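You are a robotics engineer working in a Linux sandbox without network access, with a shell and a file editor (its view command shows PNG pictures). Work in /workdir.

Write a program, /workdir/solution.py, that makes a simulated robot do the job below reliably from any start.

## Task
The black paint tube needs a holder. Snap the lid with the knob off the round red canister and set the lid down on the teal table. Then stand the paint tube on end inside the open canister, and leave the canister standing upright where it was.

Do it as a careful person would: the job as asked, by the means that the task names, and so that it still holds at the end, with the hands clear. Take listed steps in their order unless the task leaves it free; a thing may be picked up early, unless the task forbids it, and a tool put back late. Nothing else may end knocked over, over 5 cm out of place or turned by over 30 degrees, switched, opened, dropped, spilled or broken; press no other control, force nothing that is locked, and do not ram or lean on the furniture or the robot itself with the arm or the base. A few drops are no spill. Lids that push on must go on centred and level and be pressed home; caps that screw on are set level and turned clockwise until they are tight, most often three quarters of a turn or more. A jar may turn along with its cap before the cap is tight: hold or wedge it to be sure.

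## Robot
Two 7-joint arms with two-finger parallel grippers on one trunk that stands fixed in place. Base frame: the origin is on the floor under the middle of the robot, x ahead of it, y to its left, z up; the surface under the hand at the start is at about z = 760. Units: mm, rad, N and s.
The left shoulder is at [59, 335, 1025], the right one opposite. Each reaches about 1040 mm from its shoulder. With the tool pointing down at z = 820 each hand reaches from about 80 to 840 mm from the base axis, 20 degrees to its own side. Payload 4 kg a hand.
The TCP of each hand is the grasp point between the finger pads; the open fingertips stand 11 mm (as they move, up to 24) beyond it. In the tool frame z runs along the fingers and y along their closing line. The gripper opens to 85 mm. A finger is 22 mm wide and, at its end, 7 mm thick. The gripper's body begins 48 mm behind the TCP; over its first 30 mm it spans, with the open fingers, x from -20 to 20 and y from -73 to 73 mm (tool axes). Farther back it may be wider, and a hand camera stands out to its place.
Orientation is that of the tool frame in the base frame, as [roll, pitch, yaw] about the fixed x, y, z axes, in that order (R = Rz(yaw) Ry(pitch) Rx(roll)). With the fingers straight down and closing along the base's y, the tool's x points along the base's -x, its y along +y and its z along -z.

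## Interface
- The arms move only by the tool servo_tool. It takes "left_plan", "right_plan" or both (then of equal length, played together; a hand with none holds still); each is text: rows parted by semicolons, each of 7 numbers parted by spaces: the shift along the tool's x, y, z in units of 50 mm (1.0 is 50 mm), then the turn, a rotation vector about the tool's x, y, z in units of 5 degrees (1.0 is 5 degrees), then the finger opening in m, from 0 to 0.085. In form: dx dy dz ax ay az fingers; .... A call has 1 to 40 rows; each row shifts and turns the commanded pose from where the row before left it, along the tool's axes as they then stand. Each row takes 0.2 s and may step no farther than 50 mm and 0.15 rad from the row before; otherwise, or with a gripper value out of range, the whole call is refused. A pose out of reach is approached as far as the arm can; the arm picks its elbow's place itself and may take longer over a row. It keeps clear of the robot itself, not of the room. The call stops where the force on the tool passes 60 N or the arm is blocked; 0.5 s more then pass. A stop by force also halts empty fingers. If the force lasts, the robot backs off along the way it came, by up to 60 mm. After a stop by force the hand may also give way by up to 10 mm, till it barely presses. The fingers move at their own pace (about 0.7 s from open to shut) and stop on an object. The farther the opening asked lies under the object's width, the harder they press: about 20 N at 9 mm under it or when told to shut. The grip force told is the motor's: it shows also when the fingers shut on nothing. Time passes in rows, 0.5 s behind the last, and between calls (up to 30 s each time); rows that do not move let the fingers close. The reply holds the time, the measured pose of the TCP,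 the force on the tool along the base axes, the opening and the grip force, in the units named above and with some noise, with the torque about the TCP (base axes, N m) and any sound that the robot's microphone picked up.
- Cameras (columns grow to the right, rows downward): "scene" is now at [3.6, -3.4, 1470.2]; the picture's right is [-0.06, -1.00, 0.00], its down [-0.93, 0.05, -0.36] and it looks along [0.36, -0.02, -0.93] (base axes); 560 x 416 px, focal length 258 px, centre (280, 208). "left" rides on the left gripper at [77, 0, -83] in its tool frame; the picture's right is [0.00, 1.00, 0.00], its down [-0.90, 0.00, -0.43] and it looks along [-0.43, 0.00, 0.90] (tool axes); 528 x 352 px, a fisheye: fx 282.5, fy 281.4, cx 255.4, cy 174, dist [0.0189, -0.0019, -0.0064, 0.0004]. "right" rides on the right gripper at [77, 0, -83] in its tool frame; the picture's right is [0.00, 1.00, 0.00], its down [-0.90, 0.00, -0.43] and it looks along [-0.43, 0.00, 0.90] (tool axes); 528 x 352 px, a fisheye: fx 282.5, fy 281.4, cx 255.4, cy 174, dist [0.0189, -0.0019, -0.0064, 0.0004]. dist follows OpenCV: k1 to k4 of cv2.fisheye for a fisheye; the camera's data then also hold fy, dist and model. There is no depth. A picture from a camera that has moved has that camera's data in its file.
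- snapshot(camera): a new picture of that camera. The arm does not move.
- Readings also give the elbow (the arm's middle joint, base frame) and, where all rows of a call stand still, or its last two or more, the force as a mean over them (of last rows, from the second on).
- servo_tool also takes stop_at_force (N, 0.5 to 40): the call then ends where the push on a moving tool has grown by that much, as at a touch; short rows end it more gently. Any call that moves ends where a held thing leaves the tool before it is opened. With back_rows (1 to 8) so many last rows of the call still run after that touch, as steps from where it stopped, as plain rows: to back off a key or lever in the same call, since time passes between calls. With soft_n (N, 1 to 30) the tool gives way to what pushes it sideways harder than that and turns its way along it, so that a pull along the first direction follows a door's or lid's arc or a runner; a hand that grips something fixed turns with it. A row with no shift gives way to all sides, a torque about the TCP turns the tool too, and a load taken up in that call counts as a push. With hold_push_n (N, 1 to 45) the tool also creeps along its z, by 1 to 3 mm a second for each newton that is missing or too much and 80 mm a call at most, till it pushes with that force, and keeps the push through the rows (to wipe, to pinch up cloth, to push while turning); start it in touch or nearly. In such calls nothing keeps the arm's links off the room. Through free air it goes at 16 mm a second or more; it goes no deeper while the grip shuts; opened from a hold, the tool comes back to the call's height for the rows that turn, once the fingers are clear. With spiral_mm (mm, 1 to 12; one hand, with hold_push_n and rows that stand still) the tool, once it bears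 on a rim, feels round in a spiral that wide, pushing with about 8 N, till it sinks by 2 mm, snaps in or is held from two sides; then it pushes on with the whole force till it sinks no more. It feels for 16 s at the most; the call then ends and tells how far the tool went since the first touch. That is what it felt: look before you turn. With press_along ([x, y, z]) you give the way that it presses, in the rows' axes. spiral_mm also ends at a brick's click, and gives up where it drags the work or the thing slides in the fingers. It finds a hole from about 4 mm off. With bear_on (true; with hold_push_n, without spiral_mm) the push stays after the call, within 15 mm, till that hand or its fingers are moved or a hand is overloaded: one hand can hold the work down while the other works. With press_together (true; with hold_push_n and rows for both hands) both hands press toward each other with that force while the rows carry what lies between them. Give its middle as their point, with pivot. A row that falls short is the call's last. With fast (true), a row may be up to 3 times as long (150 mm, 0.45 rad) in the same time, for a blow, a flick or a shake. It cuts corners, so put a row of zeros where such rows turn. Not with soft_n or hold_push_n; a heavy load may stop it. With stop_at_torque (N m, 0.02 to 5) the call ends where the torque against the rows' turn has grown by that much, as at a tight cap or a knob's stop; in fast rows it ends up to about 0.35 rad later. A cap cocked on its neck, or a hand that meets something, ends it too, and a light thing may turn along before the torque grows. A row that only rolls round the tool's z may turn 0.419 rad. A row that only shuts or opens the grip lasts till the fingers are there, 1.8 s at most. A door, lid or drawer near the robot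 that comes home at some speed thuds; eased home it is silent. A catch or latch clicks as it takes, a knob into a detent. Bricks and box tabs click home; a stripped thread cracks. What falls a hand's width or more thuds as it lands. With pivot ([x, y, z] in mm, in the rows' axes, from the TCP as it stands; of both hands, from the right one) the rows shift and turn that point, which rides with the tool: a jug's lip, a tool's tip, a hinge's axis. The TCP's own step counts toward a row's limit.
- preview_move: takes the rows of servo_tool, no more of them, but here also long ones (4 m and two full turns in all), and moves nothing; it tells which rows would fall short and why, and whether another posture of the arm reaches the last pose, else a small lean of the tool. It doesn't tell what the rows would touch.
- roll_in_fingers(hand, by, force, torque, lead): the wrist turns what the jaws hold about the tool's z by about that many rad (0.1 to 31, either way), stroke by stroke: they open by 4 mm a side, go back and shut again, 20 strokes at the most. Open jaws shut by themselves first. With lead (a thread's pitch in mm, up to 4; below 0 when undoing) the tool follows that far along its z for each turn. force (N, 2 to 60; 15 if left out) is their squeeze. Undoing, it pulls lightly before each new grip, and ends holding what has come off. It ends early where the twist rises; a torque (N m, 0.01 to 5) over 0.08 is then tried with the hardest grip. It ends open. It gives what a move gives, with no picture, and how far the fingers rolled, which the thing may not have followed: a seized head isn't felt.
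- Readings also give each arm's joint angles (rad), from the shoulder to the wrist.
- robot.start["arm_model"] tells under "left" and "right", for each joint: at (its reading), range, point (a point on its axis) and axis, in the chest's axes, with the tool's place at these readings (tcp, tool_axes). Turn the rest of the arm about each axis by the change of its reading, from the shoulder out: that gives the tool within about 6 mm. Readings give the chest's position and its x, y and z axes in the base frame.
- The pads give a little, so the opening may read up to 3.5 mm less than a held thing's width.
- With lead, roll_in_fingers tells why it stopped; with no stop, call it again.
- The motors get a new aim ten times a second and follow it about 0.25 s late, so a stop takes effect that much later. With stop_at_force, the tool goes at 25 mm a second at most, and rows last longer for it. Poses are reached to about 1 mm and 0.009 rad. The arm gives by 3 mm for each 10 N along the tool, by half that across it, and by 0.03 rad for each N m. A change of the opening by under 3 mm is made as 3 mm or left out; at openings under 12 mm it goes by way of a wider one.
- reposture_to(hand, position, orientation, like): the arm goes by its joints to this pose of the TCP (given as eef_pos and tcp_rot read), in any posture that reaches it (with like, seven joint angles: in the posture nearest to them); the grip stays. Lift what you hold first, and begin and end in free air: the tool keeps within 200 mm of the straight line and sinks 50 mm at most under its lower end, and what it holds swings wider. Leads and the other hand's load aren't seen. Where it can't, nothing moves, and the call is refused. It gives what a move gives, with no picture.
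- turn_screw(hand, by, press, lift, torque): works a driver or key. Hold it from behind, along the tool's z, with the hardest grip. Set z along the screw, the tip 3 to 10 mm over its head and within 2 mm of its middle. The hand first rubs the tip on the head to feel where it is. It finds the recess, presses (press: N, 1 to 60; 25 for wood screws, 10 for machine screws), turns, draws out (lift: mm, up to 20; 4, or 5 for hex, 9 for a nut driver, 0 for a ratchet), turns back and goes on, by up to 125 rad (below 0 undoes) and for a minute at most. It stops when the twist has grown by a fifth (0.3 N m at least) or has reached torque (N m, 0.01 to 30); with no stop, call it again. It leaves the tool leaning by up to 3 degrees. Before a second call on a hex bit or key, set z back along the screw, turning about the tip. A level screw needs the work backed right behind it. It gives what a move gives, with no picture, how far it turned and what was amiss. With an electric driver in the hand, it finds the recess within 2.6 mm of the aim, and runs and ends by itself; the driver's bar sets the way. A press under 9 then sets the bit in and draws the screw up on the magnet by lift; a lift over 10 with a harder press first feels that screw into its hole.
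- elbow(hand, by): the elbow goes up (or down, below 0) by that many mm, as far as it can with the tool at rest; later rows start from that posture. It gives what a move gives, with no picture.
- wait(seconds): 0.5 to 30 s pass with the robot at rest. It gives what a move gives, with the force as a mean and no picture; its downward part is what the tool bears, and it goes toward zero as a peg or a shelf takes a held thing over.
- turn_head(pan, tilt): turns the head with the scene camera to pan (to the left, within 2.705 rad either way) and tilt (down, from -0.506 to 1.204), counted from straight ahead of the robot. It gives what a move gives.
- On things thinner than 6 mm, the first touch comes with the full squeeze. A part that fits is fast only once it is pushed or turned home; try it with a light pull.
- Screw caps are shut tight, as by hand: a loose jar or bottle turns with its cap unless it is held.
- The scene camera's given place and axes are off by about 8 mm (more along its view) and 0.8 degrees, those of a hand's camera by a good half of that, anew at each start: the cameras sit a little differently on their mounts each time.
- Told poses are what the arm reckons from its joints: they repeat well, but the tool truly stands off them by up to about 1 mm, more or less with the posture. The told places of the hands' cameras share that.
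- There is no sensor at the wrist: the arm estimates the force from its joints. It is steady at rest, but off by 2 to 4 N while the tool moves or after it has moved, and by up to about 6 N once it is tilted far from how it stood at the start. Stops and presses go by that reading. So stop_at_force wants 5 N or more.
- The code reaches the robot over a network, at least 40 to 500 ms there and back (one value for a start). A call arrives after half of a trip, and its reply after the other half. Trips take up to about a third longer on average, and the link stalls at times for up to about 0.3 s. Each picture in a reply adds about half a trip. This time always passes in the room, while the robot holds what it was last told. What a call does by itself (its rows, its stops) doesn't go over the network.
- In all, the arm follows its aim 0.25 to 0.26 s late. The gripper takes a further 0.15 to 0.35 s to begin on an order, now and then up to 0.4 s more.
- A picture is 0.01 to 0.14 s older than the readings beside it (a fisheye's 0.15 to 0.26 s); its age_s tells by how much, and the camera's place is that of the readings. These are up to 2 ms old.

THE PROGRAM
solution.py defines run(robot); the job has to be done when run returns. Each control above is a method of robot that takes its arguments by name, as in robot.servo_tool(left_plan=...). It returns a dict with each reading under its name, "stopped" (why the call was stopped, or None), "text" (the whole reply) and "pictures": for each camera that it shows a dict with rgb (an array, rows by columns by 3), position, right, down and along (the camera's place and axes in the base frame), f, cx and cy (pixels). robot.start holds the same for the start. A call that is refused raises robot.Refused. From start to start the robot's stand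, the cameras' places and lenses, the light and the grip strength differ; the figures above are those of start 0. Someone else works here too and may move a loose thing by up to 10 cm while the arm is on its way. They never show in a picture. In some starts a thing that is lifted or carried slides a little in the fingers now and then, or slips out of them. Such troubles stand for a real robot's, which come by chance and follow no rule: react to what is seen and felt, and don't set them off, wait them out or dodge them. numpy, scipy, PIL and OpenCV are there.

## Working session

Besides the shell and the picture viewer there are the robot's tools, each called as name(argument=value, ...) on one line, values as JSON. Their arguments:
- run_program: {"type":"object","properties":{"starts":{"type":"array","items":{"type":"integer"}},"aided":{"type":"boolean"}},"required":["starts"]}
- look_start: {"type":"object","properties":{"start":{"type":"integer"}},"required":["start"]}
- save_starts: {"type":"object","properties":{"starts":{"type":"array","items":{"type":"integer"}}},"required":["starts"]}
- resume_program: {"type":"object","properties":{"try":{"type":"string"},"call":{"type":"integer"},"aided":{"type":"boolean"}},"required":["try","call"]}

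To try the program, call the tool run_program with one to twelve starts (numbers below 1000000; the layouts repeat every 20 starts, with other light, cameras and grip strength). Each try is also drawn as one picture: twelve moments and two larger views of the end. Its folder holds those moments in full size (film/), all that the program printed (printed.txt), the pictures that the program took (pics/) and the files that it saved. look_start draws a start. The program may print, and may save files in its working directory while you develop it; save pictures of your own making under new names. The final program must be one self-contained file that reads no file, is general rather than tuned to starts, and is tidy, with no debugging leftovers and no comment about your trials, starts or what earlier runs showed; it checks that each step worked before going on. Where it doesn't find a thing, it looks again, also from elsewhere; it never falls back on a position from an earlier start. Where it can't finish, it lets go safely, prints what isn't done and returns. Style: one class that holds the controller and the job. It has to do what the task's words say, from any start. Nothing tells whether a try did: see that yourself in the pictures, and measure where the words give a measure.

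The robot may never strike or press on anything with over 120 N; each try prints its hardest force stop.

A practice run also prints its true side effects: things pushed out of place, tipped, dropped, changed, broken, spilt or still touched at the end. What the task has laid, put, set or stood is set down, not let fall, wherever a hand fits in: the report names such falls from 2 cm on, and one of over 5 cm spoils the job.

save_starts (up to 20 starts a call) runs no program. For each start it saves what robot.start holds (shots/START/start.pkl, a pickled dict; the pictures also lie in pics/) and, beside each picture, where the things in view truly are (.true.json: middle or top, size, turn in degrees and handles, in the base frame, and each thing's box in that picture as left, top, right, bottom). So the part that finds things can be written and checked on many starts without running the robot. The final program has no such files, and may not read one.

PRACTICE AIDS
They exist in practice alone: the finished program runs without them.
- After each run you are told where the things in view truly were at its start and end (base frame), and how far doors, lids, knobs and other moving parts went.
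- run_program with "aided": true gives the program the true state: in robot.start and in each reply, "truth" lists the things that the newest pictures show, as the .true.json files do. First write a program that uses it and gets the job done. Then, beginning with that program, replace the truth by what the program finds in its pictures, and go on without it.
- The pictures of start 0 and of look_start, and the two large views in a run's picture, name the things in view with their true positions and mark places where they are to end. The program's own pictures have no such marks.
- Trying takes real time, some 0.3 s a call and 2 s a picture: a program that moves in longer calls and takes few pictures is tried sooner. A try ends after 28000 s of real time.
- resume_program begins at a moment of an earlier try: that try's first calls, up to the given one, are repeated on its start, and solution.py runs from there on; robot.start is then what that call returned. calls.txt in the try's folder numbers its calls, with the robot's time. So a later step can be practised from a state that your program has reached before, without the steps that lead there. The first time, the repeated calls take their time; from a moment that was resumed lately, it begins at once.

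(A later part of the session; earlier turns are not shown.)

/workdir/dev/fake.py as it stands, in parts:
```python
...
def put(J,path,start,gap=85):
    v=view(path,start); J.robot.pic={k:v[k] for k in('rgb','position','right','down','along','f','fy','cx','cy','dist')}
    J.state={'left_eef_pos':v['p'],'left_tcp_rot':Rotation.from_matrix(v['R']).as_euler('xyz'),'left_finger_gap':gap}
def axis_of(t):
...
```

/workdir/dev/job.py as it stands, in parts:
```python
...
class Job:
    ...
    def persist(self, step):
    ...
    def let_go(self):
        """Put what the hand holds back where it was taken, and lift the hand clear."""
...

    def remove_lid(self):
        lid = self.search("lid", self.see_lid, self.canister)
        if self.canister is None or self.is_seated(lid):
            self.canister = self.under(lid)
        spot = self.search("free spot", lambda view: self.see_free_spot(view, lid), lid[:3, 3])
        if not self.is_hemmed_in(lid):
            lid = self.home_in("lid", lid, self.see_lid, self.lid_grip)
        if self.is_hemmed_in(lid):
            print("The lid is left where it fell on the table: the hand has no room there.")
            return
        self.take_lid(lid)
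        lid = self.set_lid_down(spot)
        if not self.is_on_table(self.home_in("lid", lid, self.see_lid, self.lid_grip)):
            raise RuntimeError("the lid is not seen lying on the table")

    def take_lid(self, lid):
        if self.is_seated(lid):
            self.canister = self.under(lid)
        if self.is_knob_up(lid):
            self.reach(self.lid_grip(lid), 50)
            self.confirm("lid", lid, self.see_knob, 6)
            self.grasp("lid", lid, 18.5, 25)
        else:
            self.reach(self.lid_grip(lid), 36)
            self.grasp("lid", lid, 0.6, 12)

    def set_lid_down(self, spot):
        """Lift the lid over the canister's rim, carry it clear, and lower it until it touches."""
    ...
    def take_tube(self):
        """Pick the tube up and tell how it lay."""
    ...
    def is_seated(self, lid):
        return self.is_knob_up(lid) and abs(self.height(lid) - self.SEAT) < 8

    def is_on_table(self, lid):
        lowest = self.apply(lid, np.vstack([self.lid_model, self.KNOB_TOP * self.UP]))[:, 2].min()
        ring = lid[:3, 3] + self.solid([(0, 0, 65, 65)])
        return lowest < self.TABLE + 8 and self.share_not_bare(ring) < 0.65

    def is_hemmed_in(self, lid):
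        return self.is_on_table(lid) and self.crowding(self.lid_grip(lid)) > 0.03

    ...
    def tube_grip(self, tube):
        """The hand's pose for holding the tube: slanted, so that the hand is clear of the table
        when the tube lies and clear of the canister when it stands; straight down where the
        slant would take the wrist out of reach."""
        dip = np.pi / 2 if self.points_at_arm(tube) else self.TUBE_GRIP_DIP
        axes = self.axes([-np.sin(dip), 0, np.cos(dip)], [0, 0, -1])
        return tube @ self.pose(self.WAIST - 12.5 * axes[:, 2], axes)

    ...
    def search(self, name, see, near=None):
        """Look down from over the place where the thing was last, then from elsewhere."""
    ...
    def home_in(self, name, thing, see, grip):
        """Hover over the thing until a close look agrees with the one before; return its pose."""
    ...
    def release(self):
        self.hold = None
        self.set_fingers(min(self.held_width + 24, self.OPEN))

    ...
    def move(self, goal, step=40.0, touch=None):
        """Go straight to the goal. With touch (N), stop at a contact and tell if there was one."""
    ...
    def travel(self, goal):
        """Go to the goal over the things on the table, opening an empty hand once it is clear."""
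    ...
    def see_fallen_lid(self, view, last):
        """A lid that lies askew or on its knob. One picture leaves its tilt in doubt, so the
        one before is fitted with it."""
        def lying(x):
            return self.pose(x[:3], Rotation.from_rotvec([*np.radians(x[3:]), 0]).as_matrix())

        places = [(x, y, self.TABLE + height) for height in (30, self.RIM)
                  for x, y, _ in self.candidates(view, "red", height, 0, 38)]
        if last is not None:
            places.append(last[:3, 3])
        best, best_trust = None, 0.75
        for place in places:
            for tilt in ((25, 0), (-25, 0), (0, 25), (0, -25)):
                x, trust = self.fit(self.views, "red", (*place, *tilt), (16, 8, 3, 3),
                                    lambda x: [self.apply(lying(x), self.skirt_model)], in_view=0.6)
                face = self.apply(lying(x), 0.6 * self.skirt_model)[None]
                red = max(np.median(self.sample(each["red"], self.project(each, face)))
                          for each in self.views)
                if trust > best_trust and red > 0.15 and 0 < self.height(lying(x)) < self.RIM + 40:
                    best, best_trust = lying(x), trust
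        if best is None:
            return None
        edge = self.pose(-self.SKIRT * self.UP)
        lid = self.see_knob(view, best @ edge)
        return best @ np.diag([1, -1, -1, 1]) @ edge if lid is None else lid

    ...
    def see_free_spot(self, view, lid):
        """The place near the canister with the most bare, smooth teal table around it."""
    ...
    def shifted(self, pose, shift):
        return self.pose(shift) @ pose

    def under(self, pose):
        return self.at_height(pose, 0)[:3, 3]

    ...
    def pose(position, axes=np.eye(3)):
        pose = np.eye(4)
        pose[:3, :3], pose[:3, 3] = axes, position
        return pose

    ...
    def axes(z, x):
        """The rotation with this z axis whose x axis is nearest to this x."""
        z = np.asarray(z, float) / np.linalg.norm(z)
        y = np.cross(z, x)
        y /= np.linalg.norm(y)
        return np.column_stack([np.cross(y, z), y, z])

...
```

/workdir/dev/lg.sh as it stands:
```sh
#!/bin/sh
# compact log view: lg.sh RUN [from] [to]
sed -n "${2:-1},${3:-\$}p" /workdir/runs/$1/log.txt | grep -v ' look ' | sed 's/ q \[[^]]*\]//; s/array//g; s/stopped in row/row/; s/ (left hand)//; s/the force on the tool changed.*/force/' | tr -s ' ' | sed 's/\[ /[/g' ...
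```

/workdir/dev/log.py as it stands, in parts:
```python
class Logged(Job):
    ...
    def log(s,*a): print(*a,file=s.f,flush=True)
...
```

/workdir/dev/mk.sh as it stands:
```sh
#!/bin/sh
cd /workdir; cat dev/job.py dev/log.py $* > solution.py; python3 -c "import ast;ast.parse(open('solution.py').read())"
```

resume_program(try="024_start35", call=48, aided=true)

```text
start 35: the program ran to its end; ended at 128 s after 36 calls; force stops 0; side effects: none; picture: runs/029_start35/film.png
truly, at the start (base frame, mm): canister middle [370.0, 110.0, 800.0], turned 90.0 degrees; paint tube middle [329.0, -140.0, 775.0], turned 160.0 degrees; box lid middle [570.0, 350.0, 857.0], turned 102.0 degrees; lid middle [370.0, 110.0, 848.0], turned 90.0 degrees; stapler arm middle [369.0, 331.0, 801.0], turned to -0.0 degrees (shut 0.0, open 9.0); gift box middle [570.0, 350.0, 808.0], turned 102.0 degrees; stapler middle [370.0, 330.0, 776.0], turned 110.0 degrees; craft kit in cellophane middle [535.0, -81.0, 765.0], turned 66.0 degrees; craft kit in cellophane middle [554.0, -208.0, 768.0], turned 68.0 degrees; disc sander plug middle [432.0, 600.0, 845.0], turned 90.0 degrees; paper gift bag middle [462.0, -514.0, 874.0]; paper gift bag middle [558.0, -506.0, 874.0]; craft kit in cellophane middle [691.0, -127.0, 771.0], turned 66.0 degrees; disc sander cord middle [593.0, 572.0, 768.0]; craft kit in cellophane middle [677.0, -270.0, 773.0], turned 75.0 degrees
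truly, at the end (base frame, mm): canister middle [370.0, 110.0, 800.0], turned 90.0 degrees; paint tube middle [329.0, -140.0, 775.0], turned 160.0 degrees; oval tin top [370.0, 110.0, 764.0], turned 90.0 degrees; stapler arm middle [369.0, 331.0, 801.0], turned to -0.0 degrees (shut 0.0, open 9.0); lid middle [463.0, 295.0, 782.0], turned -123.0 degrees; stapler middle [370.0, 330.0, 776.0], turned 110.0 degrees; box lid middle [575.0, 351.0, 857.0], turned 103.0 degrees; gift box middle [574.0, 351.0, 808.0], turned 103.0 degrees; disc sander plug middle [432.0, 600.0, 845.0], turned 90.0 degrees; disc sander cord middle [593.0, 572.0, 768.0]; paper gift bag middle [462.0, -514.0, 874.0]; paper gift bag middle [558.0, -506.0, 874.0]; paper gift bag middle [484.0, -647.0, 874.0]; paper gift bag middle [558.0, -639.0, 874.0]; paper gift bag middle [637.0, -508.0, 874.0]
truly, parts that move: stapler arm turns from 0 (shut) to 9 (open) degrees: -0 at the start, -0 to -0 on the way, -0 at the end
The lid is left where it fell on the table: the hand has no room there.
Done: the lid lies on the table and the paint tube stands in the canister.
```

resume_program(try="024_start35", call=69, aided=true)

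```text
start 35: the program ran to its end; ended at 163 s after 40 calls; force stops 0; side effects: none; picture: runs/030_start35/film.png
truly, at the start (base frame, mm): canister middle [370.0, 110.0, 800.0], turned 90.0 degrees; paint tube middle [329.0, -140.0, 775.0], turned 160.0 degrees; box lid middle [570.0, 350.0, 857.0], turned 102.0 degrees; lid middle [370.0, 110.0, 848.0], turned 90.0 degrees; stapler arm middle [369.0, 331.0, 801.0], turned to -0.0 degrees (shut 0.0, open 9.0); gift box middle [570.0, 350.0, 808.0], turned 102.0 degrees; stapler middle [370.0, 330.0, 776.0], turned 110.0 degrees; craft kit in cellophane middle [535.0, -81.0, 765.0], turned 66.0 degrees; craft kit in cellophane middle [554.0, -208.0, 768.0], turned 68.0 degrees; disc sander plug middle [432.0, 600.0, 845.0], turned 90.0 degrees; paper gift bag middle [462.0, -514.0, 874.0]; paper gift bag middle [558.0, -506.0, 874.0]; craft kit in cellophane middle [691.0, -127.0, 771.0], turned 66.0 degrees; disc sander cord middle [593.0, 572.0, 768.0]; craft kit in cellophane middle [677.0, -270.0, 773.0], turned 75.0 degrees
truly, at the end (base frame, mm): canister middle [370.0, 110.0, 800.0], turned 90.0 degrees; paint tube middle [329.0, -140.0, 775.0], turned 160.0 degrees; oval tin top [370.0, 110.0, 764.0], turned 90.0 degrees; lid middle [472.0, 196.0, 782.0], turned -125.0 degrees; stapler arm middle [369.0, 331.0, 801.0], turned to -0.0 degrees (shut 0.0, open 9.0); box lid middle [575.0, 351.0, 857.0], turned 103.0 degrees; gift box middle [574.0, 351.0, 808.0], turned 103.0 degrees; stapler middle [370.0, 330.0, 776.0], turned 110.0 degrees; craft kit in cellophane middle [535.0, -81.0, 765.0], turned 66.0 degrees; paper gift bag middle [462.0, -514.0, 874.0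]; paper gift bag middle [558.0, -506.0, 874.0]; paper gift bag middle [484.0, -647.0, 874.0]; paper gift bag middle [558.0, -639.0, 874.0]; craft kit in cellophane middle [554.0, -208.0, 768.0], turned 68.0 degrees; paper gift bag middle [637.0, -508.0, 874.0]; craft kit in cellophane middle [691.0, -127.0, 771.0], turned 66.0 degrees
truly, parts that move: stapler arm turns from 0 (shut) to 9 (open) degrees: -0 at the start, -0 to -0 on the way, -0 at the end
Done: the lid lies on the table and the paint tube stands in the canister.
```

resume_program(try="014_start21", call=22, aided=true)

```text
start 21: the program ran to its end; ended at 92 s after 37 calls; force stops 0; side effects: none; picture: runs/031_start21/film.png
truly, at the start (base frame, mm): canister middle [420.0, 110.0, 800.0], turned 90.0 degrees; paint tube middle [379.0, -140.0, 775.0], turned 160.0 degrees; box lid middle [620.0, 350.0, 857.0], turned 102.0 degrees; stapler arm middle [419.0, 331.0, 801.0], turned to -0.0 degrees (shut 0.0, open 9.0); lid middle [420.0, 110.0, 848.0], turned 90.0 degrees; stapler middle [420.0, 330.0, 776.0], turned 110.0 degrees; gift box middle [620.0, 350.0, 808.0], turned 102.0 degrees; disc sander plug middle [482.0, 600.0, 845.0], turned 90.0 degrees; craft kit in cellophane middle [585.0, -81.0, 765.0], turned 66.0 degrees; craft kit in cellophane middle [604.0, -208.0, 768.0], turned 68.0 degrees
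truly, at the end (base frame, mm): canister middle [420.0, 110.0, 800.0], turned 90.0 degrees; paint tube middle [379.0, -140.0, 775.0], turned 160.0 degrees; oval tin top [420.0, 110.0, 764.0], turned 90.0 degrees; lid middle [535.0, 165.0, 782.0], turned -10.0 degrees; box lid middle [620.0, 350.0, 857.0], turned 102.0 degrees; stapler arm middle [419.0, 331.0, 801.0], turned to -0.0 degrees (shut 0.0, open 9.0); gift box middle [620.0, 350.0, 808.0], turned 102.0 degrees; craft kit in cellophane middle [585.0, -81.0, 765.0], turned 66.0 degrees; stapler middle [420.0, 330.0, 776.0], turned 110.0 degrees; paper gift bag middle [512.0, -514.0, 874.0]; craft kit in cellophane middle [604.0, -208.0, 768.0], turned 68.0 degrees; craft kit in cellophane middle [741.0, -127.0, 771.0], turned 66.0 degrees; paper gift bag middle [608.0, -506.0, 874.0]; paper gift bag middle [534.0, -647.0, 874.0]; paper gift bag middle [608.0, -639.0, 874.0]
truly, parts that move: stapler arm turns from 0 (shut) to 9 (open) degrees: -0 at the start, -0 to -0 on the way, -0 at the end
Done: the lid lies on the table and the paint tube stands in the canister.
```

resume_program(try="013_start19", call=19, aided=true)

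```text
start 19: the program ran to its end; ended at 90 s after 36 calls; force stops 0; side effects: none; picture: runs/032_start19/film.png
truly, at the start (base frame, mm): canister middle [320.0, 110.0, 800.0], turned 90.0 degrees; paint tube middle [279.0, -140.0, 775.0], turned 160.0 degrees; lid middle [320.0, 110.0, 848.0], turned 90.0 degrees; box lid middle [520.0, 350.0, 857.0], turned 102.0 degrees; stapler arm middle [320.0, 331.0, 801.0], turned to -0.0 degrees (shut 0.0, open 9.0); craft kit in cellophane middle [485.0, -81.0, 765.0], turned 66.0 degrees; gift box middle [520.0, 350.0, 808.0], turned 102.0 degrees; craft kit in cellophane middle [504.0, -208.0, 768.0], turned 68.0 degrees; stapler middle [320.0, 330.0, 776.0], turned 110.0 degrees; craft kit in cellophane middle [641.0, -127.0, 771.0], turned 66.0 degrees; craft kit in cellophane middle [627.0, -270.0, 773.0], turned 75.0 degrees
truly, at the end (base frame, mm): canister middle [320.0, 109.0, 800.0], turned 90.0 degrees; paint tube middle [279.0, -140.0, 775.0], turned 160.0 degrees; oval tin top [320.0, 109.0, 764.0], turned 90.0 degrees; lid middle [422.0, 164.0, 782.0], turned -8.0 degrees; box lid middle [519.0, 358.0, 857.0], turned 97.0 degrees; gift box middle [518.0, 359.0, 808.0], turned 97.0 degrees; stapler arm middle [320.0, 331.0, 801.0], turned to -0.0 degrees (shut 0.0, open 9.0); stapler middle [320.0, 330.0, 776.0], turned 110.0 degrees; craft kit in cellophane middle [485.0, -81.0, 765.0], turned 66.0 degrees; paper gift bag middle [411.0, -514.0, 874.0]; paper gift bag middle [508.0, -507.0, 874.0]; paper gift bag middle [434.0, -648.0, 874.0]; paper gift bag middle [587.0, -509.0, 874.0]; paper gift bag middle [508.0, -640.0, 874.0]; craft kit in cellophane middle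 [641.0, -127.0, 771.0], turned 66.0 degrees; craft kit in cellophane middle [504.0, -208.0, 768.0], turned 68.0 degrees
truly, parts that move: stapler arm turns from 0 (shut) to 9 (open) degrees: -0 at the start, -0 to -0 on the way, -0 at the end
Done: the lid lies on the table and the paint tube stands in the canister.
```

```bash
cd /workdir; for r in 029_start35 030_start35 031_start21 032_start19; do echo == $r; sh dev/lg.sh $r | grep -v -e level_lid -e repo | sed -n '7,$p' | cut -c1-110 | grep -v -e '^t=.*gap 8[45]' ; done
```

```text
== 029_start35
 TRUE lid [463. 295. 782. 180. -123.]
 see_fallen_lid (([374.6, 296.3, 845. ]), ([-43.3, -13.3, -35.1]), -162.9)
 spot [344. 236.]
 see_fallen_lid None
 see_fallen_lid None
 see_fallen_lid (([463.6, 295.4, 802.1]), ([4.6, 5.7, -56.8]), 51.2)
 see_fallen_lid None
 see_fallen_lid None
 see_fallen_lid (([463.4, 294.8, 803.1]), ([3.2, 5.2, -57. ]), 58.8)
 see_fallen_lid None
 see_fallen_lid (([464.8, 294.7, 804.5]), ([2.5, 2.1, -57.2]), 39.6)
 see_fallen_lid (([465. , 295.4, 805.7]), ([-1.2, -0.2, -57.3]), -171.6)
== 030_start35
 see_fallen_lid (([464.7, 294.5, 804.8]), ([-1.1, 7.5, -56.8]), 98.6)
 spot [472. 172.]
 see_fallen_lid (([463.3, 295.7, 803.7]), ([-1.1, 0.6, -57.3]), 152.7)
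 see_fallen_lid None
 see_fallen_lid (([463.5, 295.7, 805. ]), ([0.7, -0.6, -57.3]), -44.5)
 see_fallen_lid (([464.2, 295.7, 805.4]), ([0.5, -0.7, -57.3]), -53.9)
 take [464.2 251.2 819.4] yaw 0 crowd 0.0 ontable True
t=132.1 play [463.9 251.6 864.6] [0.0, 0.01, -1.0] gap 36.3 
t=134.7 play [464.5 250.3 818.9] [0.0, -0.0, -1.0] gap 36.3 
t=136.4 play [464.5 250.3 818.9] [0.0, -0.0, -1.0] gap 3.3 
 TRUE lid [465. 294. 782. 180. -125.]
t=139.8 play [464. 251.5 928.2] [0.0, -0.0, -1.0] gap 3.3 
 TRUE lid [464. 295. 891. 179. -125.]
t=141.4 play [472.4 149.6 927.9] [0.0, -0.0, -1.0] gap 3.3 
 TRUE lid [473. 193. 890. 179. -125.]
t=144.9 play [471.3 148.5 854.3] [0.0, -0.0, -1.0] gap 3.3 
 TRUE lid [472. 192. 816. 179. -125.]
t=148.8 play [472. 149.2 816.2] [0.0, -0.0, -1.0] gap 3.7 ['row 16: force
 TRUE lid [472. 194. 782. 176. -125.]
t=151.6 play [471.6 149.9 815.4] [0.0, -0.0, -1.0] gap 26.6 
 TRUE lid [472. 196. 782. 180. -125.]
t=153.0 play [471. 149.8 950.2] [0.0, -0.0, -1.0] gap 26.6 
 see_fallen_lid None
 see_fallen_lid (([471.7, 196.9, 803.9]), ([-0. , -0.4, -57.3]), -94.1)
 see_fallen_lid (([472.2, 196.6, 804.6]), ([0.1, -1. , -57.3]), -85.8)
== 031_start21
 see_fallen_lid None
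 see_fallen_lid (([541.9, 84. , 793.2]), ([-3.3, 12.2, -55.9]), 105.1)
 spot [556. 176.]
 see_fallen_lid (([540.3, 83.8, 803.5]), ([-10.6, 15.2, -54.2]), 124.9)
 see_fallen_lid (([540.8, 83.9, 804.8]), ([-8.3, 14.5, -54.8]), 119.7)
 take [579.3 106.2 818.3] yaw 120 crowd 0.0 ontable True
t=55.4 play [579.1 106.3 862.8] [0.01, 0.0, -1.0] gap 36.5 
t=57.8 play [579.6 106.3 818. ] [-0.0, -0.01, -1.0] gap 36.5 
t=59.8 play [579.6 106.4 818.2] [-0.0, -0.01, -1.0] gap 3.1 
 TRUE lid [538. 89. 783. 163. -16.]
t=63.2 play [579.8 106.9 927.8] [0.0, -0.01, -1.0] gap 3.1 
 TRUE lid [539. 90. 891. 163. -16.]
t=64.6 play [574.8 186.9 928.5] [0.0, -0.01, -1.0] gap 3.1 
 TRUE lid [534. 169. 892. 163. -16.]
t=68.2 play [575.1 187.7 853.4] [0.0, -0.0, -1.0] gap 3.1 
 TRUE lid [534. 170. 817. 163. -16.]
t=72.3 play [575.2 187.3 808.9] [-0.01, -0.01, -1.0] gap 4.1 ['row 18: force
 TRUE lid [532. 168. 783. 157. -18.]
t=75.0 play [575.4 187.8 808.6] [-0.01, -0.01, -1.0] gap 26.9 
 TRUE lid [535. 165. 782. 142. -10.]
t=76.4 play [575.2 187.1 950.2] [-0.0, -0.0, -1.0] gap 26.9 
 see_fallen_lid None
 see_fallen_lid (([547.2, 160.5, 797.1]), ([-27.5, 11.7, -48.9]), 156.9)
 see_fallen_lid (([545.8, 160.6, 799.5]), ([-30.5, 12.9, -46.8]), 157.0)
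== 032_start19
 see_fallen_lid (([461.7, 184.6, 796.9]), ([5.7, 31.7, -47.4]), 79.7)
 spot [444. 148.]
 see_fallen_lid (([462.5, 184.6, 798.1]), ([5.5, 31. , -47.9]), 79.9)
 take [506.3 176.8 811.6] yaw 80 crowd 0.0 ontable True
t=46.0 play [506.7 177.2 857.2] [0.0, 0.0, -1.0] gap 36.7 
t=48.6 play [507.1 176.1 810.4] [-0.0, -0.0, -1.0] gap 36.7 
 TRUE lid [468. 196. 782. 142. -10.]
t=50.4 play [506.9 175.8 810.7] [-0.0, -0.0, -1.0] gap 2.9 
 TRUE lid [464. 196. 782. 142. -9.]
t=54.1 play [506.7 176.3 928.3] [-0.0, -0.0, -1.0] gap 2.9 
 TRUE lid [464. 196. 899. 142. -9.]
t=55.4 play [465.9 143.6 927. ] [0.0, -0.0, -1.0] gap 2.9 
 TRUE lid [423. 164. 897. 142. -9.]
t=58.9 play [465.7 143.5 854.7] [-0.0, -0.0, -1.0] gap 2.9 
 TRUE lid [423. 164. 825. 142. -9.]
t=63.2 play [466.5 143. 810.7] [-0.0, -0.01, -1.0] gap 2.9 ['row 18: force
 TRUE lid [423. 163. 782. 142. -9.]
t=66.0 play [465.6 143.3 809.9] [-0.0, -0.01, -1.0] gap 26.6 
 TRUE lid [422. 164. 782. 142. -8.]
t=67.4 play [465.7 142.8 950.7] [-0.0, -0.01, -1.0] gap 26.6 
 see_fallen_lid None
 see_fallen_lid (([409.1, 143.3, 777.8]), ([1.6, -32.1, 47.4]), -87.2)
 see_fallen_lid (([421.4, 150.1, 799.1]), ([-1.2, 33.8, -46.3]), 92.1)
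 see_fallen_lid (([422.2, 149.9, 798.3]), ([-1.6, 34.9, -45.4]), 92.6)
```

```bash
cd /workdir; python3 - <<'E'
s=open('dev/job.py').read()
def between(a,b,new):
    global s
    i=s.index(a); j=s.index(b,i); s=s[:i]+new+s[j:]
between('    def remove_lid(self):','    def take_lid','''    def remove_lid(self):
        lid, spot = self.find_lid_and_spot()
        if self.is_hemmed_in(lid):
            print("The lid is left where it fell on the table: the hand has no room there.")
            return
        self.take_lid(lid)
        lid = self.set_lid_down(spot)
        if not self.is_on_table(self.home_in("lid", lid, self.see_lid, self.lid_grip)):
            raise RuntimeError("the lid is not seen lying on the table")

    def find_lid_and_spot(self):
        """Map the table from over the lid, again if a close look finds the lid elsewhere."""
        lid = self.search("lid", self.see_lid, self.canister)
        for _ in range(self.ATTEMPTS):
            if self.canister is None or self.is_seated(lid):
                self.canister = self.under(lid)
            place = lid[:3, 3]
            spot = self.search("free spot", lambda view: self.see_free_spot(view, lid), place)
            if not self.is_hemmed_in(lid):
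                lid = self.home_in("lid", lid, self.see_lid, self.lid_grip)
            if np.linalg.norm(lid[:3, 3] - place) < 30:
                return lid, spot
        raise RuntimeError("the lid does not stay in one place")

''')
s=s.replace('''    def take_lid(self, lid):
        if self.is_seated(lid):
            self.canister = self.under(lid)
''','''    def take_lid(self, lid):
''')
open('dev/job.py','w').write(s)
E
cat > dev/x4.py <<'E'
class X(Logged):
    """lays the tube down anew with another heading, then does the tube step"""
    def run(s):
        s.persist(s.get_ready); s.persist(s.remove_lid)
        k=int(abs(s.robot.start['left_eef_pos'][0]*100)); rng=np.random.default_rng(k)
        s.TUBE_GRIP_DIP=np.pi/2; s.take_tube()
        a=np.radians(HEAD[k%len(HEAD)]+rng.uniform(-15,15))
        p=s.canister[:2]+[rng.uniform(-45,-10),rng.uniform(-270,-150)]
        new=s.pose([*p,775],s.axes([np.cos(a),np.sin(a),0],s.UP))
        print('laid',p.round(),round(np.degrees(a)))
        G=s.tube_grip(new); s.travel(s.shifted(G,40*s.UP)); s.move(s.shifted(G,-10*s.UP),step=4,touch=6); s.release(); s.let_go()
        del s.TUBE_GRIP_DIP; s.log('=====')
        print(s.persist(s.stand_tube))
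HEAD=[20,60,100,140,180,215,260]
def run(robot):
    try: X(robot).run()
    except Exception as e: print('crash',repr(e))
E
sh dev/mk.sh dev/x4.py
```

```text
(no output)
```

run_program(starts=[36,37,38,39,28,29,30], aided=true)

```text
start 36: the program ran to its end; ended at 63 s after 39 calls; force stops 0; side effects: paint tube is still touched; picture: runs/033_start36/film.png
truly, at the start (base frame, mm): canister middle [320.0, 110.0, 800.0], turned 90.0 degrees; paint tube middle [279.0, -140.0, 775.0], turned 160.0 degrees; craft kit in cellophane middle [485.0, -81.0, 765.0], turned 66.0 degrees; lid middle [320.0, 110.0, 848.0], turned 90.0 degrees; craft kit in cellophane middle [504.0, -208.0, 768.0], turned 68.0 degrees; box lid middle [520.0, 350.0, 857.0], turned 102.0 degrees; stapler arm middle [319.0, 331.0, 801.0], turned to -0.0 degrees (shut 0.0, open 9.0); gift box middle [520.0, 350.0, 808.0], turned 102.0 degrees; craft kit in cellophane middle [641.0, -127.0, 771.0], turned 66.0 degrees; stapler middle [320.0, 330.0, 776.0], turned 110.0 degrees; craft kit in cellophane middle [627.0, -270.0, 773.0], turned 75.0 degrees; paper gift bag middle [508.0, -506.0, 874.0]; paper gift bag middle [412.0, -514.0, 874.0]; paper gift bag middle [587.0, -508.0, 874.0]
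truly, at the end (base frame, mm): canister middle [319.0, 108.0, 800.0], turned 90.0 degrees; paint tube middle [279.0, -141.0, 996.0], turned 161.0 degrees; oval tin top [319.0, 108.0, 764.0], turned 90.0 degrees; paper gift bag middle [412.0, -514.0, 874.0]; craft kit in cellophane middle [485.0, -81.0, 765.0], turned 66.0 degrees; paper gift bag middle [508.0, -506.0, 874.0]; craft kit in cellophane middle [504.0, -208.0, 768.0], turned 68.0 degrees; paper gift bag middle [434.0, -647.0, 874.0]; paper gift bag middle [587.0, -508.0, 874.0]; paper gift bag middle [508.0, -639.0, 874.0]; paper gift bag middle [583.0, -643.0, 874.0]; paper gift bag middle [657.0, -502.0, 874.0]; lid middle [496.0, 159.0, 782.0], turned 90.0 degrees
truly, parts that move: stapler arm turns from 0 (shut) to 9 (open) degrees: -0 at the start, -0 to -0 on the way, -0 at the end
laid [291. -61.] 110
crash Refused('it found no way there; nothing moved')

start 37: the program ran to its end; ended at 163 s after 105 calls; force stops 0; side effects: none; picture: runs/033_start37/film.png
truly, at the start (base frame, mm): canister middle [320.0, 110.0, 800.0], turned 90.0 degrees; paint tube middle [279.0, -140.0, 775.0], turned 160.0 degrees; lid middle [320.0, 110.0, 848.0], turned 90.0 degrees; box lid middle [520.0, 350.0, 857.0], turned 102.0 degrees; craft kit in cellophane middle [485.0, -81.0, 765.0], turned 66.0 degrees; stapler arm middle [320.0, 331.0, 801.0], turned to -0.0 degrees (shut 0.0, open 9.0); gift box middle [520.0, 350.0, 808.0], turned 102.0 degrees; craft kit in cellophane middle [504.0, -208.0, 768.0], turned 68.0 degrees; stapler middle [320.0, 330.0, 776.0], turned 110.0 degrees; craft kit in cellophane middle [641.0, -127.0, 771.0], turned 66.0 degrees;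 craft kit in cellophane middle [627.0, -270.0, 773.0], turned 75.0 degrees
truly, at the end (base frame, mm): canister middle [320.0, 107.0, 800.0], turned 90.0 degrees; paint tube middle [317.0, 111.0, 833.0], turned -118.0 degrees; oval tin top [320.0, 107.0, 764.0], turned 90.0 degrees; stapler arm middle [320.0, 331.0, 801.0], turned to -0.0 degrees (shut 0.0, open 9.0); lid middle [489.0, 158.0, 782.0], turned 90.0 degrees; stapler middle [320.0, 330.0, 776.0], turned 110.0 degrees; box lid middle [520.0, 350.0, 857.0], turned 102.0 degrees; gift box middle [520.0, 350.0, 808.0], turned 102.0 degrees; paper gift bag middle [411.0, -514.0, 874.0]; paper gift bag middle [508.0, -507.0, 874.0]; paper gift bag middle [434.0, -648.0, 874.0]; paper gift bag middle [587.0, -509.0, 874.0]; paper gift bag middle [508.0, -640.0, 874.0]; craft kit in cellophane middle [485.0, -81.0, 765.0], turned 66.0 degrees; disc sander plug middle [382.0, 600.0, 845.0], turned 90.0 degrees; paper gift bag middle [583.0, -643.0, 874.0]
truly, parts that move: stapler arm turns from 0 (shut) to 9 (open) degrees: -0 at the start, -0 to -0 on the way, -0 at the end
laid [ 303. -149.] 57
True

start 38: the program ran to its end; ended at 192 s after 108 calls; force stops 0; side effects: paint tube is still touched; picture: runs/033_start38/film.png
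truly, at the start (base frame, mm): canister middle [320.0, 110.0, 800.0], turned 90.0 degrees; paint tube middle [279.0, -140.0, 775.0], turned 160.0 degrees; box lid middle [520.0, 350.0, 857.0], turned 102.0 degrees; craft kit in cellophane middle [485.0, -81.0, 765.0], turned 66.0 degrees; lid middle [320.0, 110.0, 848.0], turned 90.0 degrees; gift box middle [520.0, 350.0, 808.0], turned 102.0 degrees; craft kit in cellophane middle [504.0, -208.0, 768.0], turned 68.0 degrees; stapler arm middle [319.0, 331.0, 801.0], turned to -0.0 degrees (shut 0.0, open 9.0); stapler middle [320.0, 330.0, 776.0], turned 110.0 degrees; craft kit in cellophane middle [641.0, -127.0, 771.0], turned 66.0 degrees; disc sander plug middle [382.0, 600.0, 845.0], turned 90.0 degrees; craft kit in cellophane middle [627.0, -270.0, 773.0], turned 75.0 degrees; disc sander cord middle [543.0, 572.0, 768.0]
truly, at the end (base frame, mm): canister middle [320.0, 109.0, 800.0], turned 90.0 degrees; paint tube middle [280.0, -142.0, 997.0], turned 160.0 degrees; oval tin top [320.0, 109.0, 764.0], turned 90.0 degrees; paper gift bag middle [412.0, -514.0, 874.0]; craft kit in cellophane middle [485.0, -81.0, 765.0], turned 66.0 degrees; paper gift bag middle [508.0, -506.0, 874.0]; craft kit in cellophane middle [504.0, -208.0, 768.0], turned 68.0 degrees; paper gift bag middle [434.0, -647.0, 874.0]; paper gift bag middle [587.0, -508.0, 874.0]; paper gift bag middle [508.0, -639.0, 874.0]; lid middle [425.0, 167.0, 782.0], turned -31.0 degrees; paper gift bag middle [583.0, -643.0, 874.0]; paper gift bag middle [657.0, -502.0, 874.0]
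truly, parts that move: stapler arm turns from 0 (shut) to 9 (open) degrees: -0 at the start, -0 to -0 on the way, -0 at the end
Setback: what the hand held has slipped out
Setback: the fingers did not close on the lid
Setback: what the hand held has slipped out
laid [ 306. -109.] 154
crash Refused('it found no way there; nothing moved')

start 39: the program ran to its end; ended at 56 s after 39 calls; force stops 0; side effects: paint tube is still touched; picture: runs/033_start39/film.png
truly, at the start (base frame, mm): canister middle [320.0, 110.0, 800.0], turned 90.0 degrees; paint tube middle [279.0, -140.0, 775.0], turned 160.0 degrees; box lid middle [520.0, 350.0, 857.0], turned 102.0 degrees; gift box middle [520.0, 350.0, 808.0], turned 102.0 degrees; stapler arm middle [319.0, 331.0, 801.0], turned to -0.0 degrees (shut 0.0, open 9.0); craft kit in cellophane middle [485.0, -81.0, 765.0], turned 66.0 degrees; lid middle [320.0, 110.0, 848.0], turned 90.0 degrees; stapler middle [320.0, 330.0, 776.0], turned 110.0 degrees; craft kit in cellophane middle [504.0, -208.0, 768.0], turned 68.0 degrees; disc sander plug middle [382.0, 600.0, 845.0], turned 90.0 degrees; craft kit in cellophane middle [641.0, -127.0, 771.0], turned 66.0 degrees; craft kit in cellophane middle [627.0, -270.0, 773.0], turned 75.0 degrees; disc sander cord middle [543.0, 572.0, 768.0]
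truly, at the end (base frame, mm): canister middle [320.0, 109.0, 800.0], turned 90.0 degrees; paint tube middle [278.0, -141.0, 997.0], turned 160.0 degrees; oval tin top [320.0, 109.0, 764.0], turned 90.0 degrees; paper gift bag middle [412.0, -514.0, 874.0]; craft kit in cellophane middle [485.0, -81.0, 765.0], turned 66.0 degrees; paper gift bag middle [508.0, -506.0, 874.0]; craft kit in cellophane middle [504.0, -208.0, 768.0], turned 68.0 degrees; paper gift bag middle [434.0, -647.0, 874.0]; paper gift bag middle [587.0, -508.0, 874.0]; paper gift bag middle [508.0, -639.0, 874.0]; paper gift bag middle [583.0, -643.0, 874.0]; paper gift bag middle [657.0, -502.0, 874.0]; lid middle [492.0, 164.0, 782.0], turned 90.0 degrees
truly, parts that move: stapler arm turns from 0 (shut) to 9 (open) degrees: -0 at the start, -0 to -0 on the way, -0 at the end
laid [284. -55.] 130
crash Refused('it found no way there; nothing moved')

start 28: the program ran to its end; ended at 72 s after 39 calls; force stops 0; side effects: paint tube is still touched; picture: runs/033_start28/film.png
truly, at the start (base frame, mm): canister middle [370.0, 60.0, 800.0], turned 90.0 degrees; paint tube middle [329.0, -190.0, 775.0], turned 160.0 degrees; box lid middle [570.0, 300.0, 857.0], turned 102.0 degrees; gift box middle [570.0, 300.0, 808.0], turned 102.0 degrees; lid middle [370.0, 60.0, 848.0], turned 90.0 degrees; stapler arm middle [370.0, 281.0, 801.0], turned to -0.0 degrees (shut 0.0, open 9.0); stapler middle [370.0, 280.0, 776.0], turned 110.0 degrees; craft kit in cellophane middle [535.0, -131.0, 765.0], turned 66.0 degrees; craft kit in cellophane middle [554.0, -258.0, 768.0], turned 68.0 degrees; disc sander plug middle [432.0, 550.0, 845.0], turned 90.0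 degrees; disc sander cord middle [593.0, 522.0, 768.0]; paper gift bag middle [461.0, -564.0, 874.0]; craft kit in cellophane middle [691.0, -177.0, 771.0], turned 66.0 degrees; paper gift bag middle [558.0, -557.0, 874.0]
truly, at the end (base frame, mm): canister middle [370.0, 60.0, 800.0], turned 90.0 degrees; paint tube middle [330.0, -189.0, 996.0], turned 160.0 degrees; oval tin top [370.0, 60.0, 764.0], turned 90.0 degrees; craft kit in cellophane middle [535.0, -131.0, 765.0], turned 66.0 degrees; paper gift bag middle [461.0, -564.0, 874.0]; craft kit in cellophane middle [554.0, -258.0, 768.0], turned 68.0 degrees; paper gift bag middle [558.0, -557.0, 874.0]; paper gift bag middle [484.0, -698.0, 874.0]; paper gift bag middle [637.0, -559.0, 874.0]; lid middle [544.0, 108.0, 782.0], turned 89.0 degrees; paper gift bag middle [558.0, -690.0, 874.0]
truly, parts that move: stapler arm turns from 0 (shut) to 9 (open) degrees: -0 at the start, -0 to -0 on the way, -0 at the end
laid [ 338. -196.] 132
crash Refused('it found no way there; nothing moved')

start 29: the program ran to its end; ended at 74 s after 40 calls; force stops 0; side effects: paint tube was dropped, not set down; picture: runs/033_start29/film.png
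truly, at the start (base frame, mm): canister middle [420.0, 110.0, 800.0], turned 90.0 degrees; paint tube middle [379.0, -140.0, 775.0], turned 160.0 degrees; oval tin top [420.0, 110.0, 764.0], turned 90.0 degrees; box lid middle [620.0, 350.0, 857.0], turned 102.0 degrees; stapler arm middle [420.0, 331.0, 801.0], turned to -0.0 degrees (shut 0.0, open 9.0); craft kit in cellophane middle [604.0, -208.0, 768.0], turned 68.0 degrees; craft kit in cellophane middle [585.0, -81.0, 765.0], turned 66.0 degrees; gift box middle [620.0, 350.0, 808.0], turned 102.0 degrees; stapler middle [420.0, 330.0, 776.0], turned 110.0 degrees; lid middle [420.0, 110.0, 848.0], turned 90.0 degrees; disc sander plug middle [482.0, 600.0, 845.0], turned 90.0 degrees; paper gift bag middle [511.0, -514.0, 874.0]; paper gift bag middle [608.0, -507.0, 874.0]; craft kit in cellophane middle [727.0, -270.0, 773.0], turned 75.0 degrees; craft kit in cellophane middle [741.0, -127.0, 771.0], turned 66.0 degrees; paper gift bag middle [687.0, -509.0, 874.0]
truly, at the end (base frame, mm): canister middle [420.0, 110.0, 800.0], turned 90.0 degrees; paint tube middle [378.0, -96.0, 765.0], turned -67.0 degrees; craft kit in cellophane middle [585.0, -81.0, 765.0], turned 66.0 degrees; craft kit in cellophane middle [604.0, -208.0, 768.0], turned 68.0 degrees; paper gift bag middle [511.0, -514.0, 874.0]; paper gift bag middle [608.0, -507.0, 874.0]; paper gift bag middle [534.0, -648.0, 874.0]; lid middle [592.0, 163.0, 782.0], turned 90.0 degrees; paper gift bag middle [608.0, -640.0, 874.0]
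truly, parts that move: stapler arm turns from 0 (shut) to 9 (open) degrees: -0 at the start, -0 to -0 on the way, -0 at the end
laid [ 379. -149.] 102
crash RuntimeError('what the hand held has slipped out')

start 30: the program ran to its end; ended at 298 s after 184 calls; force stops 0; side effects: none; picture: runs/033_start30/film.png
truly, at the start (base frame, mm): canister middle [370.0, 110.0, 800.0], turned 90.0 degrees; paint tube middle [329.0, -140.0, 775.0], turned 160.0 degrees; box lid middle [570.0, 350.0, 857.0], turned 102.0 degrees; stapler arm middle [369.0, 331.0, 801.0], turned to -0.0 degrees (shut 0.0, open 9.0); lid middle [370.0, 110.0, 848.0], turned 90.0 degrees; gift box middle [570.0, 350.0, 808.0], turned 102.0 degrees; stapler middle [370.0, 330.0, 776.0], turned 110.0 degrees; craft kit in cellophane middle [535.0, -81.0, 765.0], turned 66.0 degrees; craft kit in cellophane middle [554.0, -208.0, 768.0], turned 68.0 degrees; disc sander plug middle [432.0, 600.0, 845.0], turned 90.0 degrees; disc sander cord middle [593.0, 572.0, 768.0]
truly, at the end (base frame, mm): canister middle [370.0, 110.0, 800.0], turned 90.0 degrees; paint tube middle [353.0, -161.0, 775.0], turned -154.0 degrees; oval tin top [370.0, 110.0, 764.0], turned 90.0 degrees; craft kit in cellophane middle [535.0, -81.0, 765.0], turned 66.0 degrees; craft kit in cellophane middle [554.0, -208.0, 768.0], turned 68.0 degrees; paper gift bag middle [462.0, -514.0, 874.0]; paper gift bag middle [558.0, -506.0, 874.0]; paper gift bag middle [484.0, -647.0, 874.0]; lid middle [497.0, 157.0, 782.0], turned -68.0 degrees; paper gift bag middle [558.0, -639.0, 874.0]; paper gift bag middle [637.0, -508.0, 874.0]
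truly, parts that move: stapler arm turns from 0 (shut) to 9 (open) degrees: -0 at the start, -0 to -0 on the way, -0 at the end
Setback: what the hand held has slipped out
laid [ 353. -161.] 25
Setback: the paint tube is not between the fingers
Setback: the paint tube is not between the fingers
Setback: the paint tube is not between the fingers
Setback: the paint tube is not between the fingers
Setback: the paint tube is not between the fingers
Setback: the paint tube is not between the fingers
False
```

```bash
cd /workdir; echo == 30; sh dev/lg.sh 033_start30 | grep -A22 '=====' | cut -c1-120; echo == 29; sh dev/lg.sh 033_start29 | tail -8; tail -4 runs/033_start29/calls.txt; echo == 38;  sh dev/lg.sh 033_start38 | grep -v -e repo -e 'None' | sed -n '12,75p' | cut -c1-110 | grep -v -e '^t=.*gap 8[45]' -e '^t=.*gap 0.0 $'
```

```text
== 30
=====
t=111.0 play [328. -171.8 1010.4] [0.0, 0.0, -1.0] gap 59.7 
t=112.6 play [328. -171.8 1010.2] [0.0, 0.0, -1.0] gap 85.1 
t=117.6 repo [390.5 189.3 1009.9] [-0.23, -0.87, -0.44] gap 85.1 
t=118.7 play [389.5 188.7 959.8] [-0.23, -0.87, -0.43] gap 85.1 
 see_standing_tube None
t=120.6 play [390.5 189.2 1010.4] [-0.23, -0.87, -0.43] gap 85.1 
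t=123.6 repo [369. 109.4 1080. ] [-0.0, 0.0, -1.0] gap 85.1 
 see_canister [368.2 109.5 760. ]
t=124.8 repo [350. 100. 1080.] [-0.0, 0.0, -1.0] gap 85.1 
 see_lying_tube (([348.2, -154. , 775. ]), ([49.2, 29.3, 0. ]), 30.8)
t=128.6 repo [348.6 -154.4 1079.3] [-0.0, 0.0, -1.0] gap 85.1 
 see_lying_tube (([352.7, -161.6, 775. ]), ([51.5, 25.1, 0. ]), 26.0)
t=131.4 play [323. -175.7 950.8] [0.38, 0.18, -0.91] gap 85.1 
t=132.7 play [323.2 -176.1 866.5] [0.38, 0.19, -0.9] gap 85.1 
 see_lying_tube (([352.7, -161.5, 775. ]), ([51.6, 24.8, 0. ]), 25.7)
t=135.0 play [323. -175.6 832.8] [0.38, 0.18, -0.91] gap 60.4 
t=137.6 play [322.6 -175.3 787.3] [0.38, 0.18, -0.91] gap 60.4 
 see_lying_tube (([854.4, 282.8, 775. ]), ([-7.5, 56.8, 0. ]), 97.5)
LETGO
t=140.8 play [322.3 -175.4 969.8] [0.38, 0.18, -0.91] gap 60.4 
t=141.9 play [321.6 -175.5 1010.1] [0.38, 0.18, -0.91] gap 60.4 
t=143.7 play [321.7 -175.6 1010.1] [0.38, 0.18, -0.91] gap 85.1 
== 29
t=66.3 play [353.8 -130.9 788.6] [0.0, -0.01, -1.0] gap 34.8 
 TRUE paint tube [379. -140. 775. 1. 161.]
t=67.7 play [353.8 -130.2 819.1] [0.0, -0.01, -1.0] gap 34.8 
 TRUE paint tube [379. -140. 806. 1. 161.]
t=69.4 play [353.5 -130.5 1009.7] [0.0, -0.0, -1.0] gap 34.8 
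 TRUE paint tube [379. -140. 996. 1. 161.]
t=74.3 repo [369. -138.8 969.4] [0.0, -0.0, -1.0] gap 0.0 
 TRUE paint tube [378. -96. 765. 165. -67.]
37 67.7 s servo_tool
38 69.4 s servo_tool
39 73.2 s reposture_to
40 74.3 s wait
== 38
 take [321. 109.8 875. ] yaw 0 crowd 0.712 ontable False
t=15.5 play [320.4 109.5 920.3] [-0.0, -0.0, -1.0] gap 50.5 
t=18.2 play [321.6 109.5 875.5] [-0.0, -0.0, -1.0] gap 50.5 
t=20.5 play [322. 109.5 876.9] [-0.0, -0.0, -1.0] gap 20.3 
 TRUE canister [320. 109. 800. 0. 90.]
 TRUE lid [320. 109. 848. 0. 90.]
t=22.0 play [321.5 109.7 906.8] [-0.0, -0.0, -1.0] gap 20.3 ['heard: pop']
 TRUE lid [320. 109. 878. 0. 90.]
t=23.9 play [423.3 139.2 908.4] [0.0, 0.01, -1.0] gap 20.3 
 TRUE lid [422. 139. 879. 0. 90.]
t=26.9 play [462.9 150.7 865.7] [0.0, -0.0, -1.0] gap 0.0 ['row 7: the held thing left the tool; the commanded
 TRUE lid [458. 211. 784. 155. -53.]
LETGO
 TRUE lid [469. 203. 782. 142. -44.]
 see_fallen_lid (([482.2, 198.4, 793.2]), ([-26.3, 18.3, -47.5]), 145.1)
 spot [456. 128.]
 see_fallen_lid (([480.2, 197.9, 796.7]), ([-28.1, 16.5, -47.1]), 149.6)
 take [457.9 159.4 810. ] yaw -30 crowd 0.0 ontable True
t=48.9 play [458.3 159. 855.2] [-0.0, -0.0, -1.0] gap 36.5 
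t=51.6 play [457.6 159.3 810.7] [0.0, -0.0, -1.0] gap 36.5 
 TRUE lid [464. 198. 782. 142. -32.]
 TRUE lid [463. 197. 782. 142. -28.]
t=55.5 play [457.6 159.5 810.7] [0.0, -0.0, -1.0] gap 24.1 
 TRUE lid [456. 193. 782. 142. -23.]
LETGO
t=57.2 play [457.8 158.6 969.7] [0.0, -0.0, -1.0] gap 24.1 
t=58.3 play [457.6 158.7 1010.3] [0.0, -0.0, -1.0] gap 24.1 
 see_fallen_lid (([458.7, 180.8, 799.2]), ([-5.6, 32.7, -46.7]), 99.7)
 spot [448. 136.]
 see_fallen_lid (([458.9, 181.5, 799.1]), ([-6.4, 32.3, -46.9]), 101.3)
 take [502.6 189.5 812.1] yaw 100 crowd 0.0 ontable True
t=80.8 play [502.7 189.7 856.8] [0.01, 0.01, -1.0] gap 36.0 
t=83.4 play [502.6 189.2 811.7] [-0.0, -0.0, -1.0] gap 36.0 
 TRUE lid [460. 195. 782. 142. -26.]
t=85.3 play [503.4 189.6 812.2] [-0.0, -0.0, -1.0] gap 2.0 
 TRUE lid [454. 200. 782. 143. -34.]
t=88.4 play [503.5 190.4 907.1] [0.0, -0.0, -1.0] gap 0.0 ['row 13: the held thing left the tool; the commande
 TRUE lid [460. 175. 782. 142. -29.]
LETGO
 see_fallen_lid (([460.4, 162.5, 796.7]), ([4. , 32.6, -47. ]), 83.0)
 spot [448. 148.]
 see_fallen_lid (([459.2, 162.7, 798.5]), ([2.4, 32.4, -47.2]), 85.7)
 see_fallen_lid (([459.2, 162.1, 799.2]), ([3.9, 33.4, -46.4]), 83.4)
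 see_fallen_lid (([459.3, 161.6, 799.6]), ([2.9, 34.5, -45.6]), 85.2)
```

```bash
cd /workdir; python3 - <<'E'
s=open('dev/job.py').read()
def rep(a,b,n=1):
    global s
    assert s.count(a)==n,(a,s.count(a)); s=s.replace(a,b)
rep('''        if last is not None:
            guesses.append((*last[:2, 3], np.arctan2(last[1, 2], last[0, 2])))
''','''        if last is not None:
            guesses = [guess for guess in guesses if np.linalg.norm(guess[:2] - last[:2, 3]) < 60]
            guesses.append((*last[:2, 3], np.arctan2(last[1, 2], last[0, 2])))
''')
open('dev/job.py','w').write(s)
E
cat > dev/x6.py <<'E'
class X(Logged):
    def get_ready(s):
        super().get_ready()
        s.handled|={'lid','paint tube'}; s.canister=np.array([*s.known['canister'][:2],760.])
    def remove_lid(s): pass
def run(robot): X(robot).run()
E
sh dev/mk.sh dev/x6.py; ls runs/033_start30/pics | grep left.png | tail -22 | tr '\n' ' '
```

```text
144_left.png 147_left.png 150_left.png 153_left.png 160_left.png 164_left.png 166_left.png 168_left.png 172_left.png 175_left.png 182_left.png 185_left.png 187_left.png 189_left.png 193_left.png 196_left.png 203_left.png 206_left.png 208_left.png 210_left.png 214_left.png 217_left.png 
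```

resume_program(try="033_start29", call=40, aided=true)

```text
start 29: the program ran to its end; ended at 362 s after 168 calls; force stops 0; side effects: paint tube was dropped, not set down; picture: runs/034_start29/film.png
truly, at the start (base frame, mm): canister middle [420.0, 110.0, 800.0], turned 90.0 degrees; paint tube middle [379.0, -140.0, 775.0], turned 160.0 degrees; oval tin top [420.0, 110.0, 764.0], turned 90.0 degrees; box lid middle [620.0, 350.0, 857.0], turned 102.0 degrees; stapler arm middle [420.0, 331.0, 801.0], turned to -0.0 degrees (shut 0.0, open 9.0); craft kit in cellophane middle [604.0, -208.0, 768.0], turned 68.0 degrees; craft kit in cellophane middle [585.0, -81.0, 765.0], turned 66.0 degrees; gift box middle [620.0, 350.0, 808.0], turned 102.0 degrees; stapler middle [420.0, 330.0, 776.0], turned 110.0 degrees; lid middle [420.0, 110.0, 848.0], turned 90.0 degrees; disc sander plug middle [482.0, 600.0, 845.0], turned 90.0 degrees; paper gift bag middle [511.0, -514.0, 874.0]; paper gift bag middle [608.0, -507.0, 874.0]; craft kit in cellophane middle [727.0, -270.0, 773.0], turned 75.0 degrees; craft kit in cellophane middle [741.0, -127.0, 771.0], turned 66.0 degrees; paper gift bag middle [687.0, -509.0, 874.0]
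truly, at the end (base frame, mm): canister middle [420.0, 110.0, 800.0], turned 90.0 degrees; paint tube middle [381.0, -94.0, 765.0], turned -64.0 degrees; craft kit in cellophane middle [585.0, -81.0, 765.0], turned 66.0 degrees; craft kit in cellophane middle [604.0, -208.0, 768.0], turned 68.0 degrees; paper gift bag middle [511.0, -514.0, 874.0]; lid middle [592.0, 163.0, 782.0], turned 90.0 degrees; paper gift bag middle [608.0, -507.0, 874.0]; paper gift bag middle [534.0, -648.0, 874.0]; craft kit in cellophane middle [741.0, -127.0, 771.0], turned 66.0 degrees; paper gift bag middle [608.0, -640.0, 874.0]
truly, parts that move: stapler arm turns from 0 (shut) to 9 (open) degrees: -0 at the start, -0 to -0 on the way, -0 at the end
Setback: the paint tube is not between the fingers
Setback: it found no way there; nothing moved
Setback: it found no way there; nothing moved
Setback: it found no way there; nothing moved
Setback: it found no way there; nothing moved
Setback: it found no way there; nothing moved
Not done: standing the paint tube in the canister.
```

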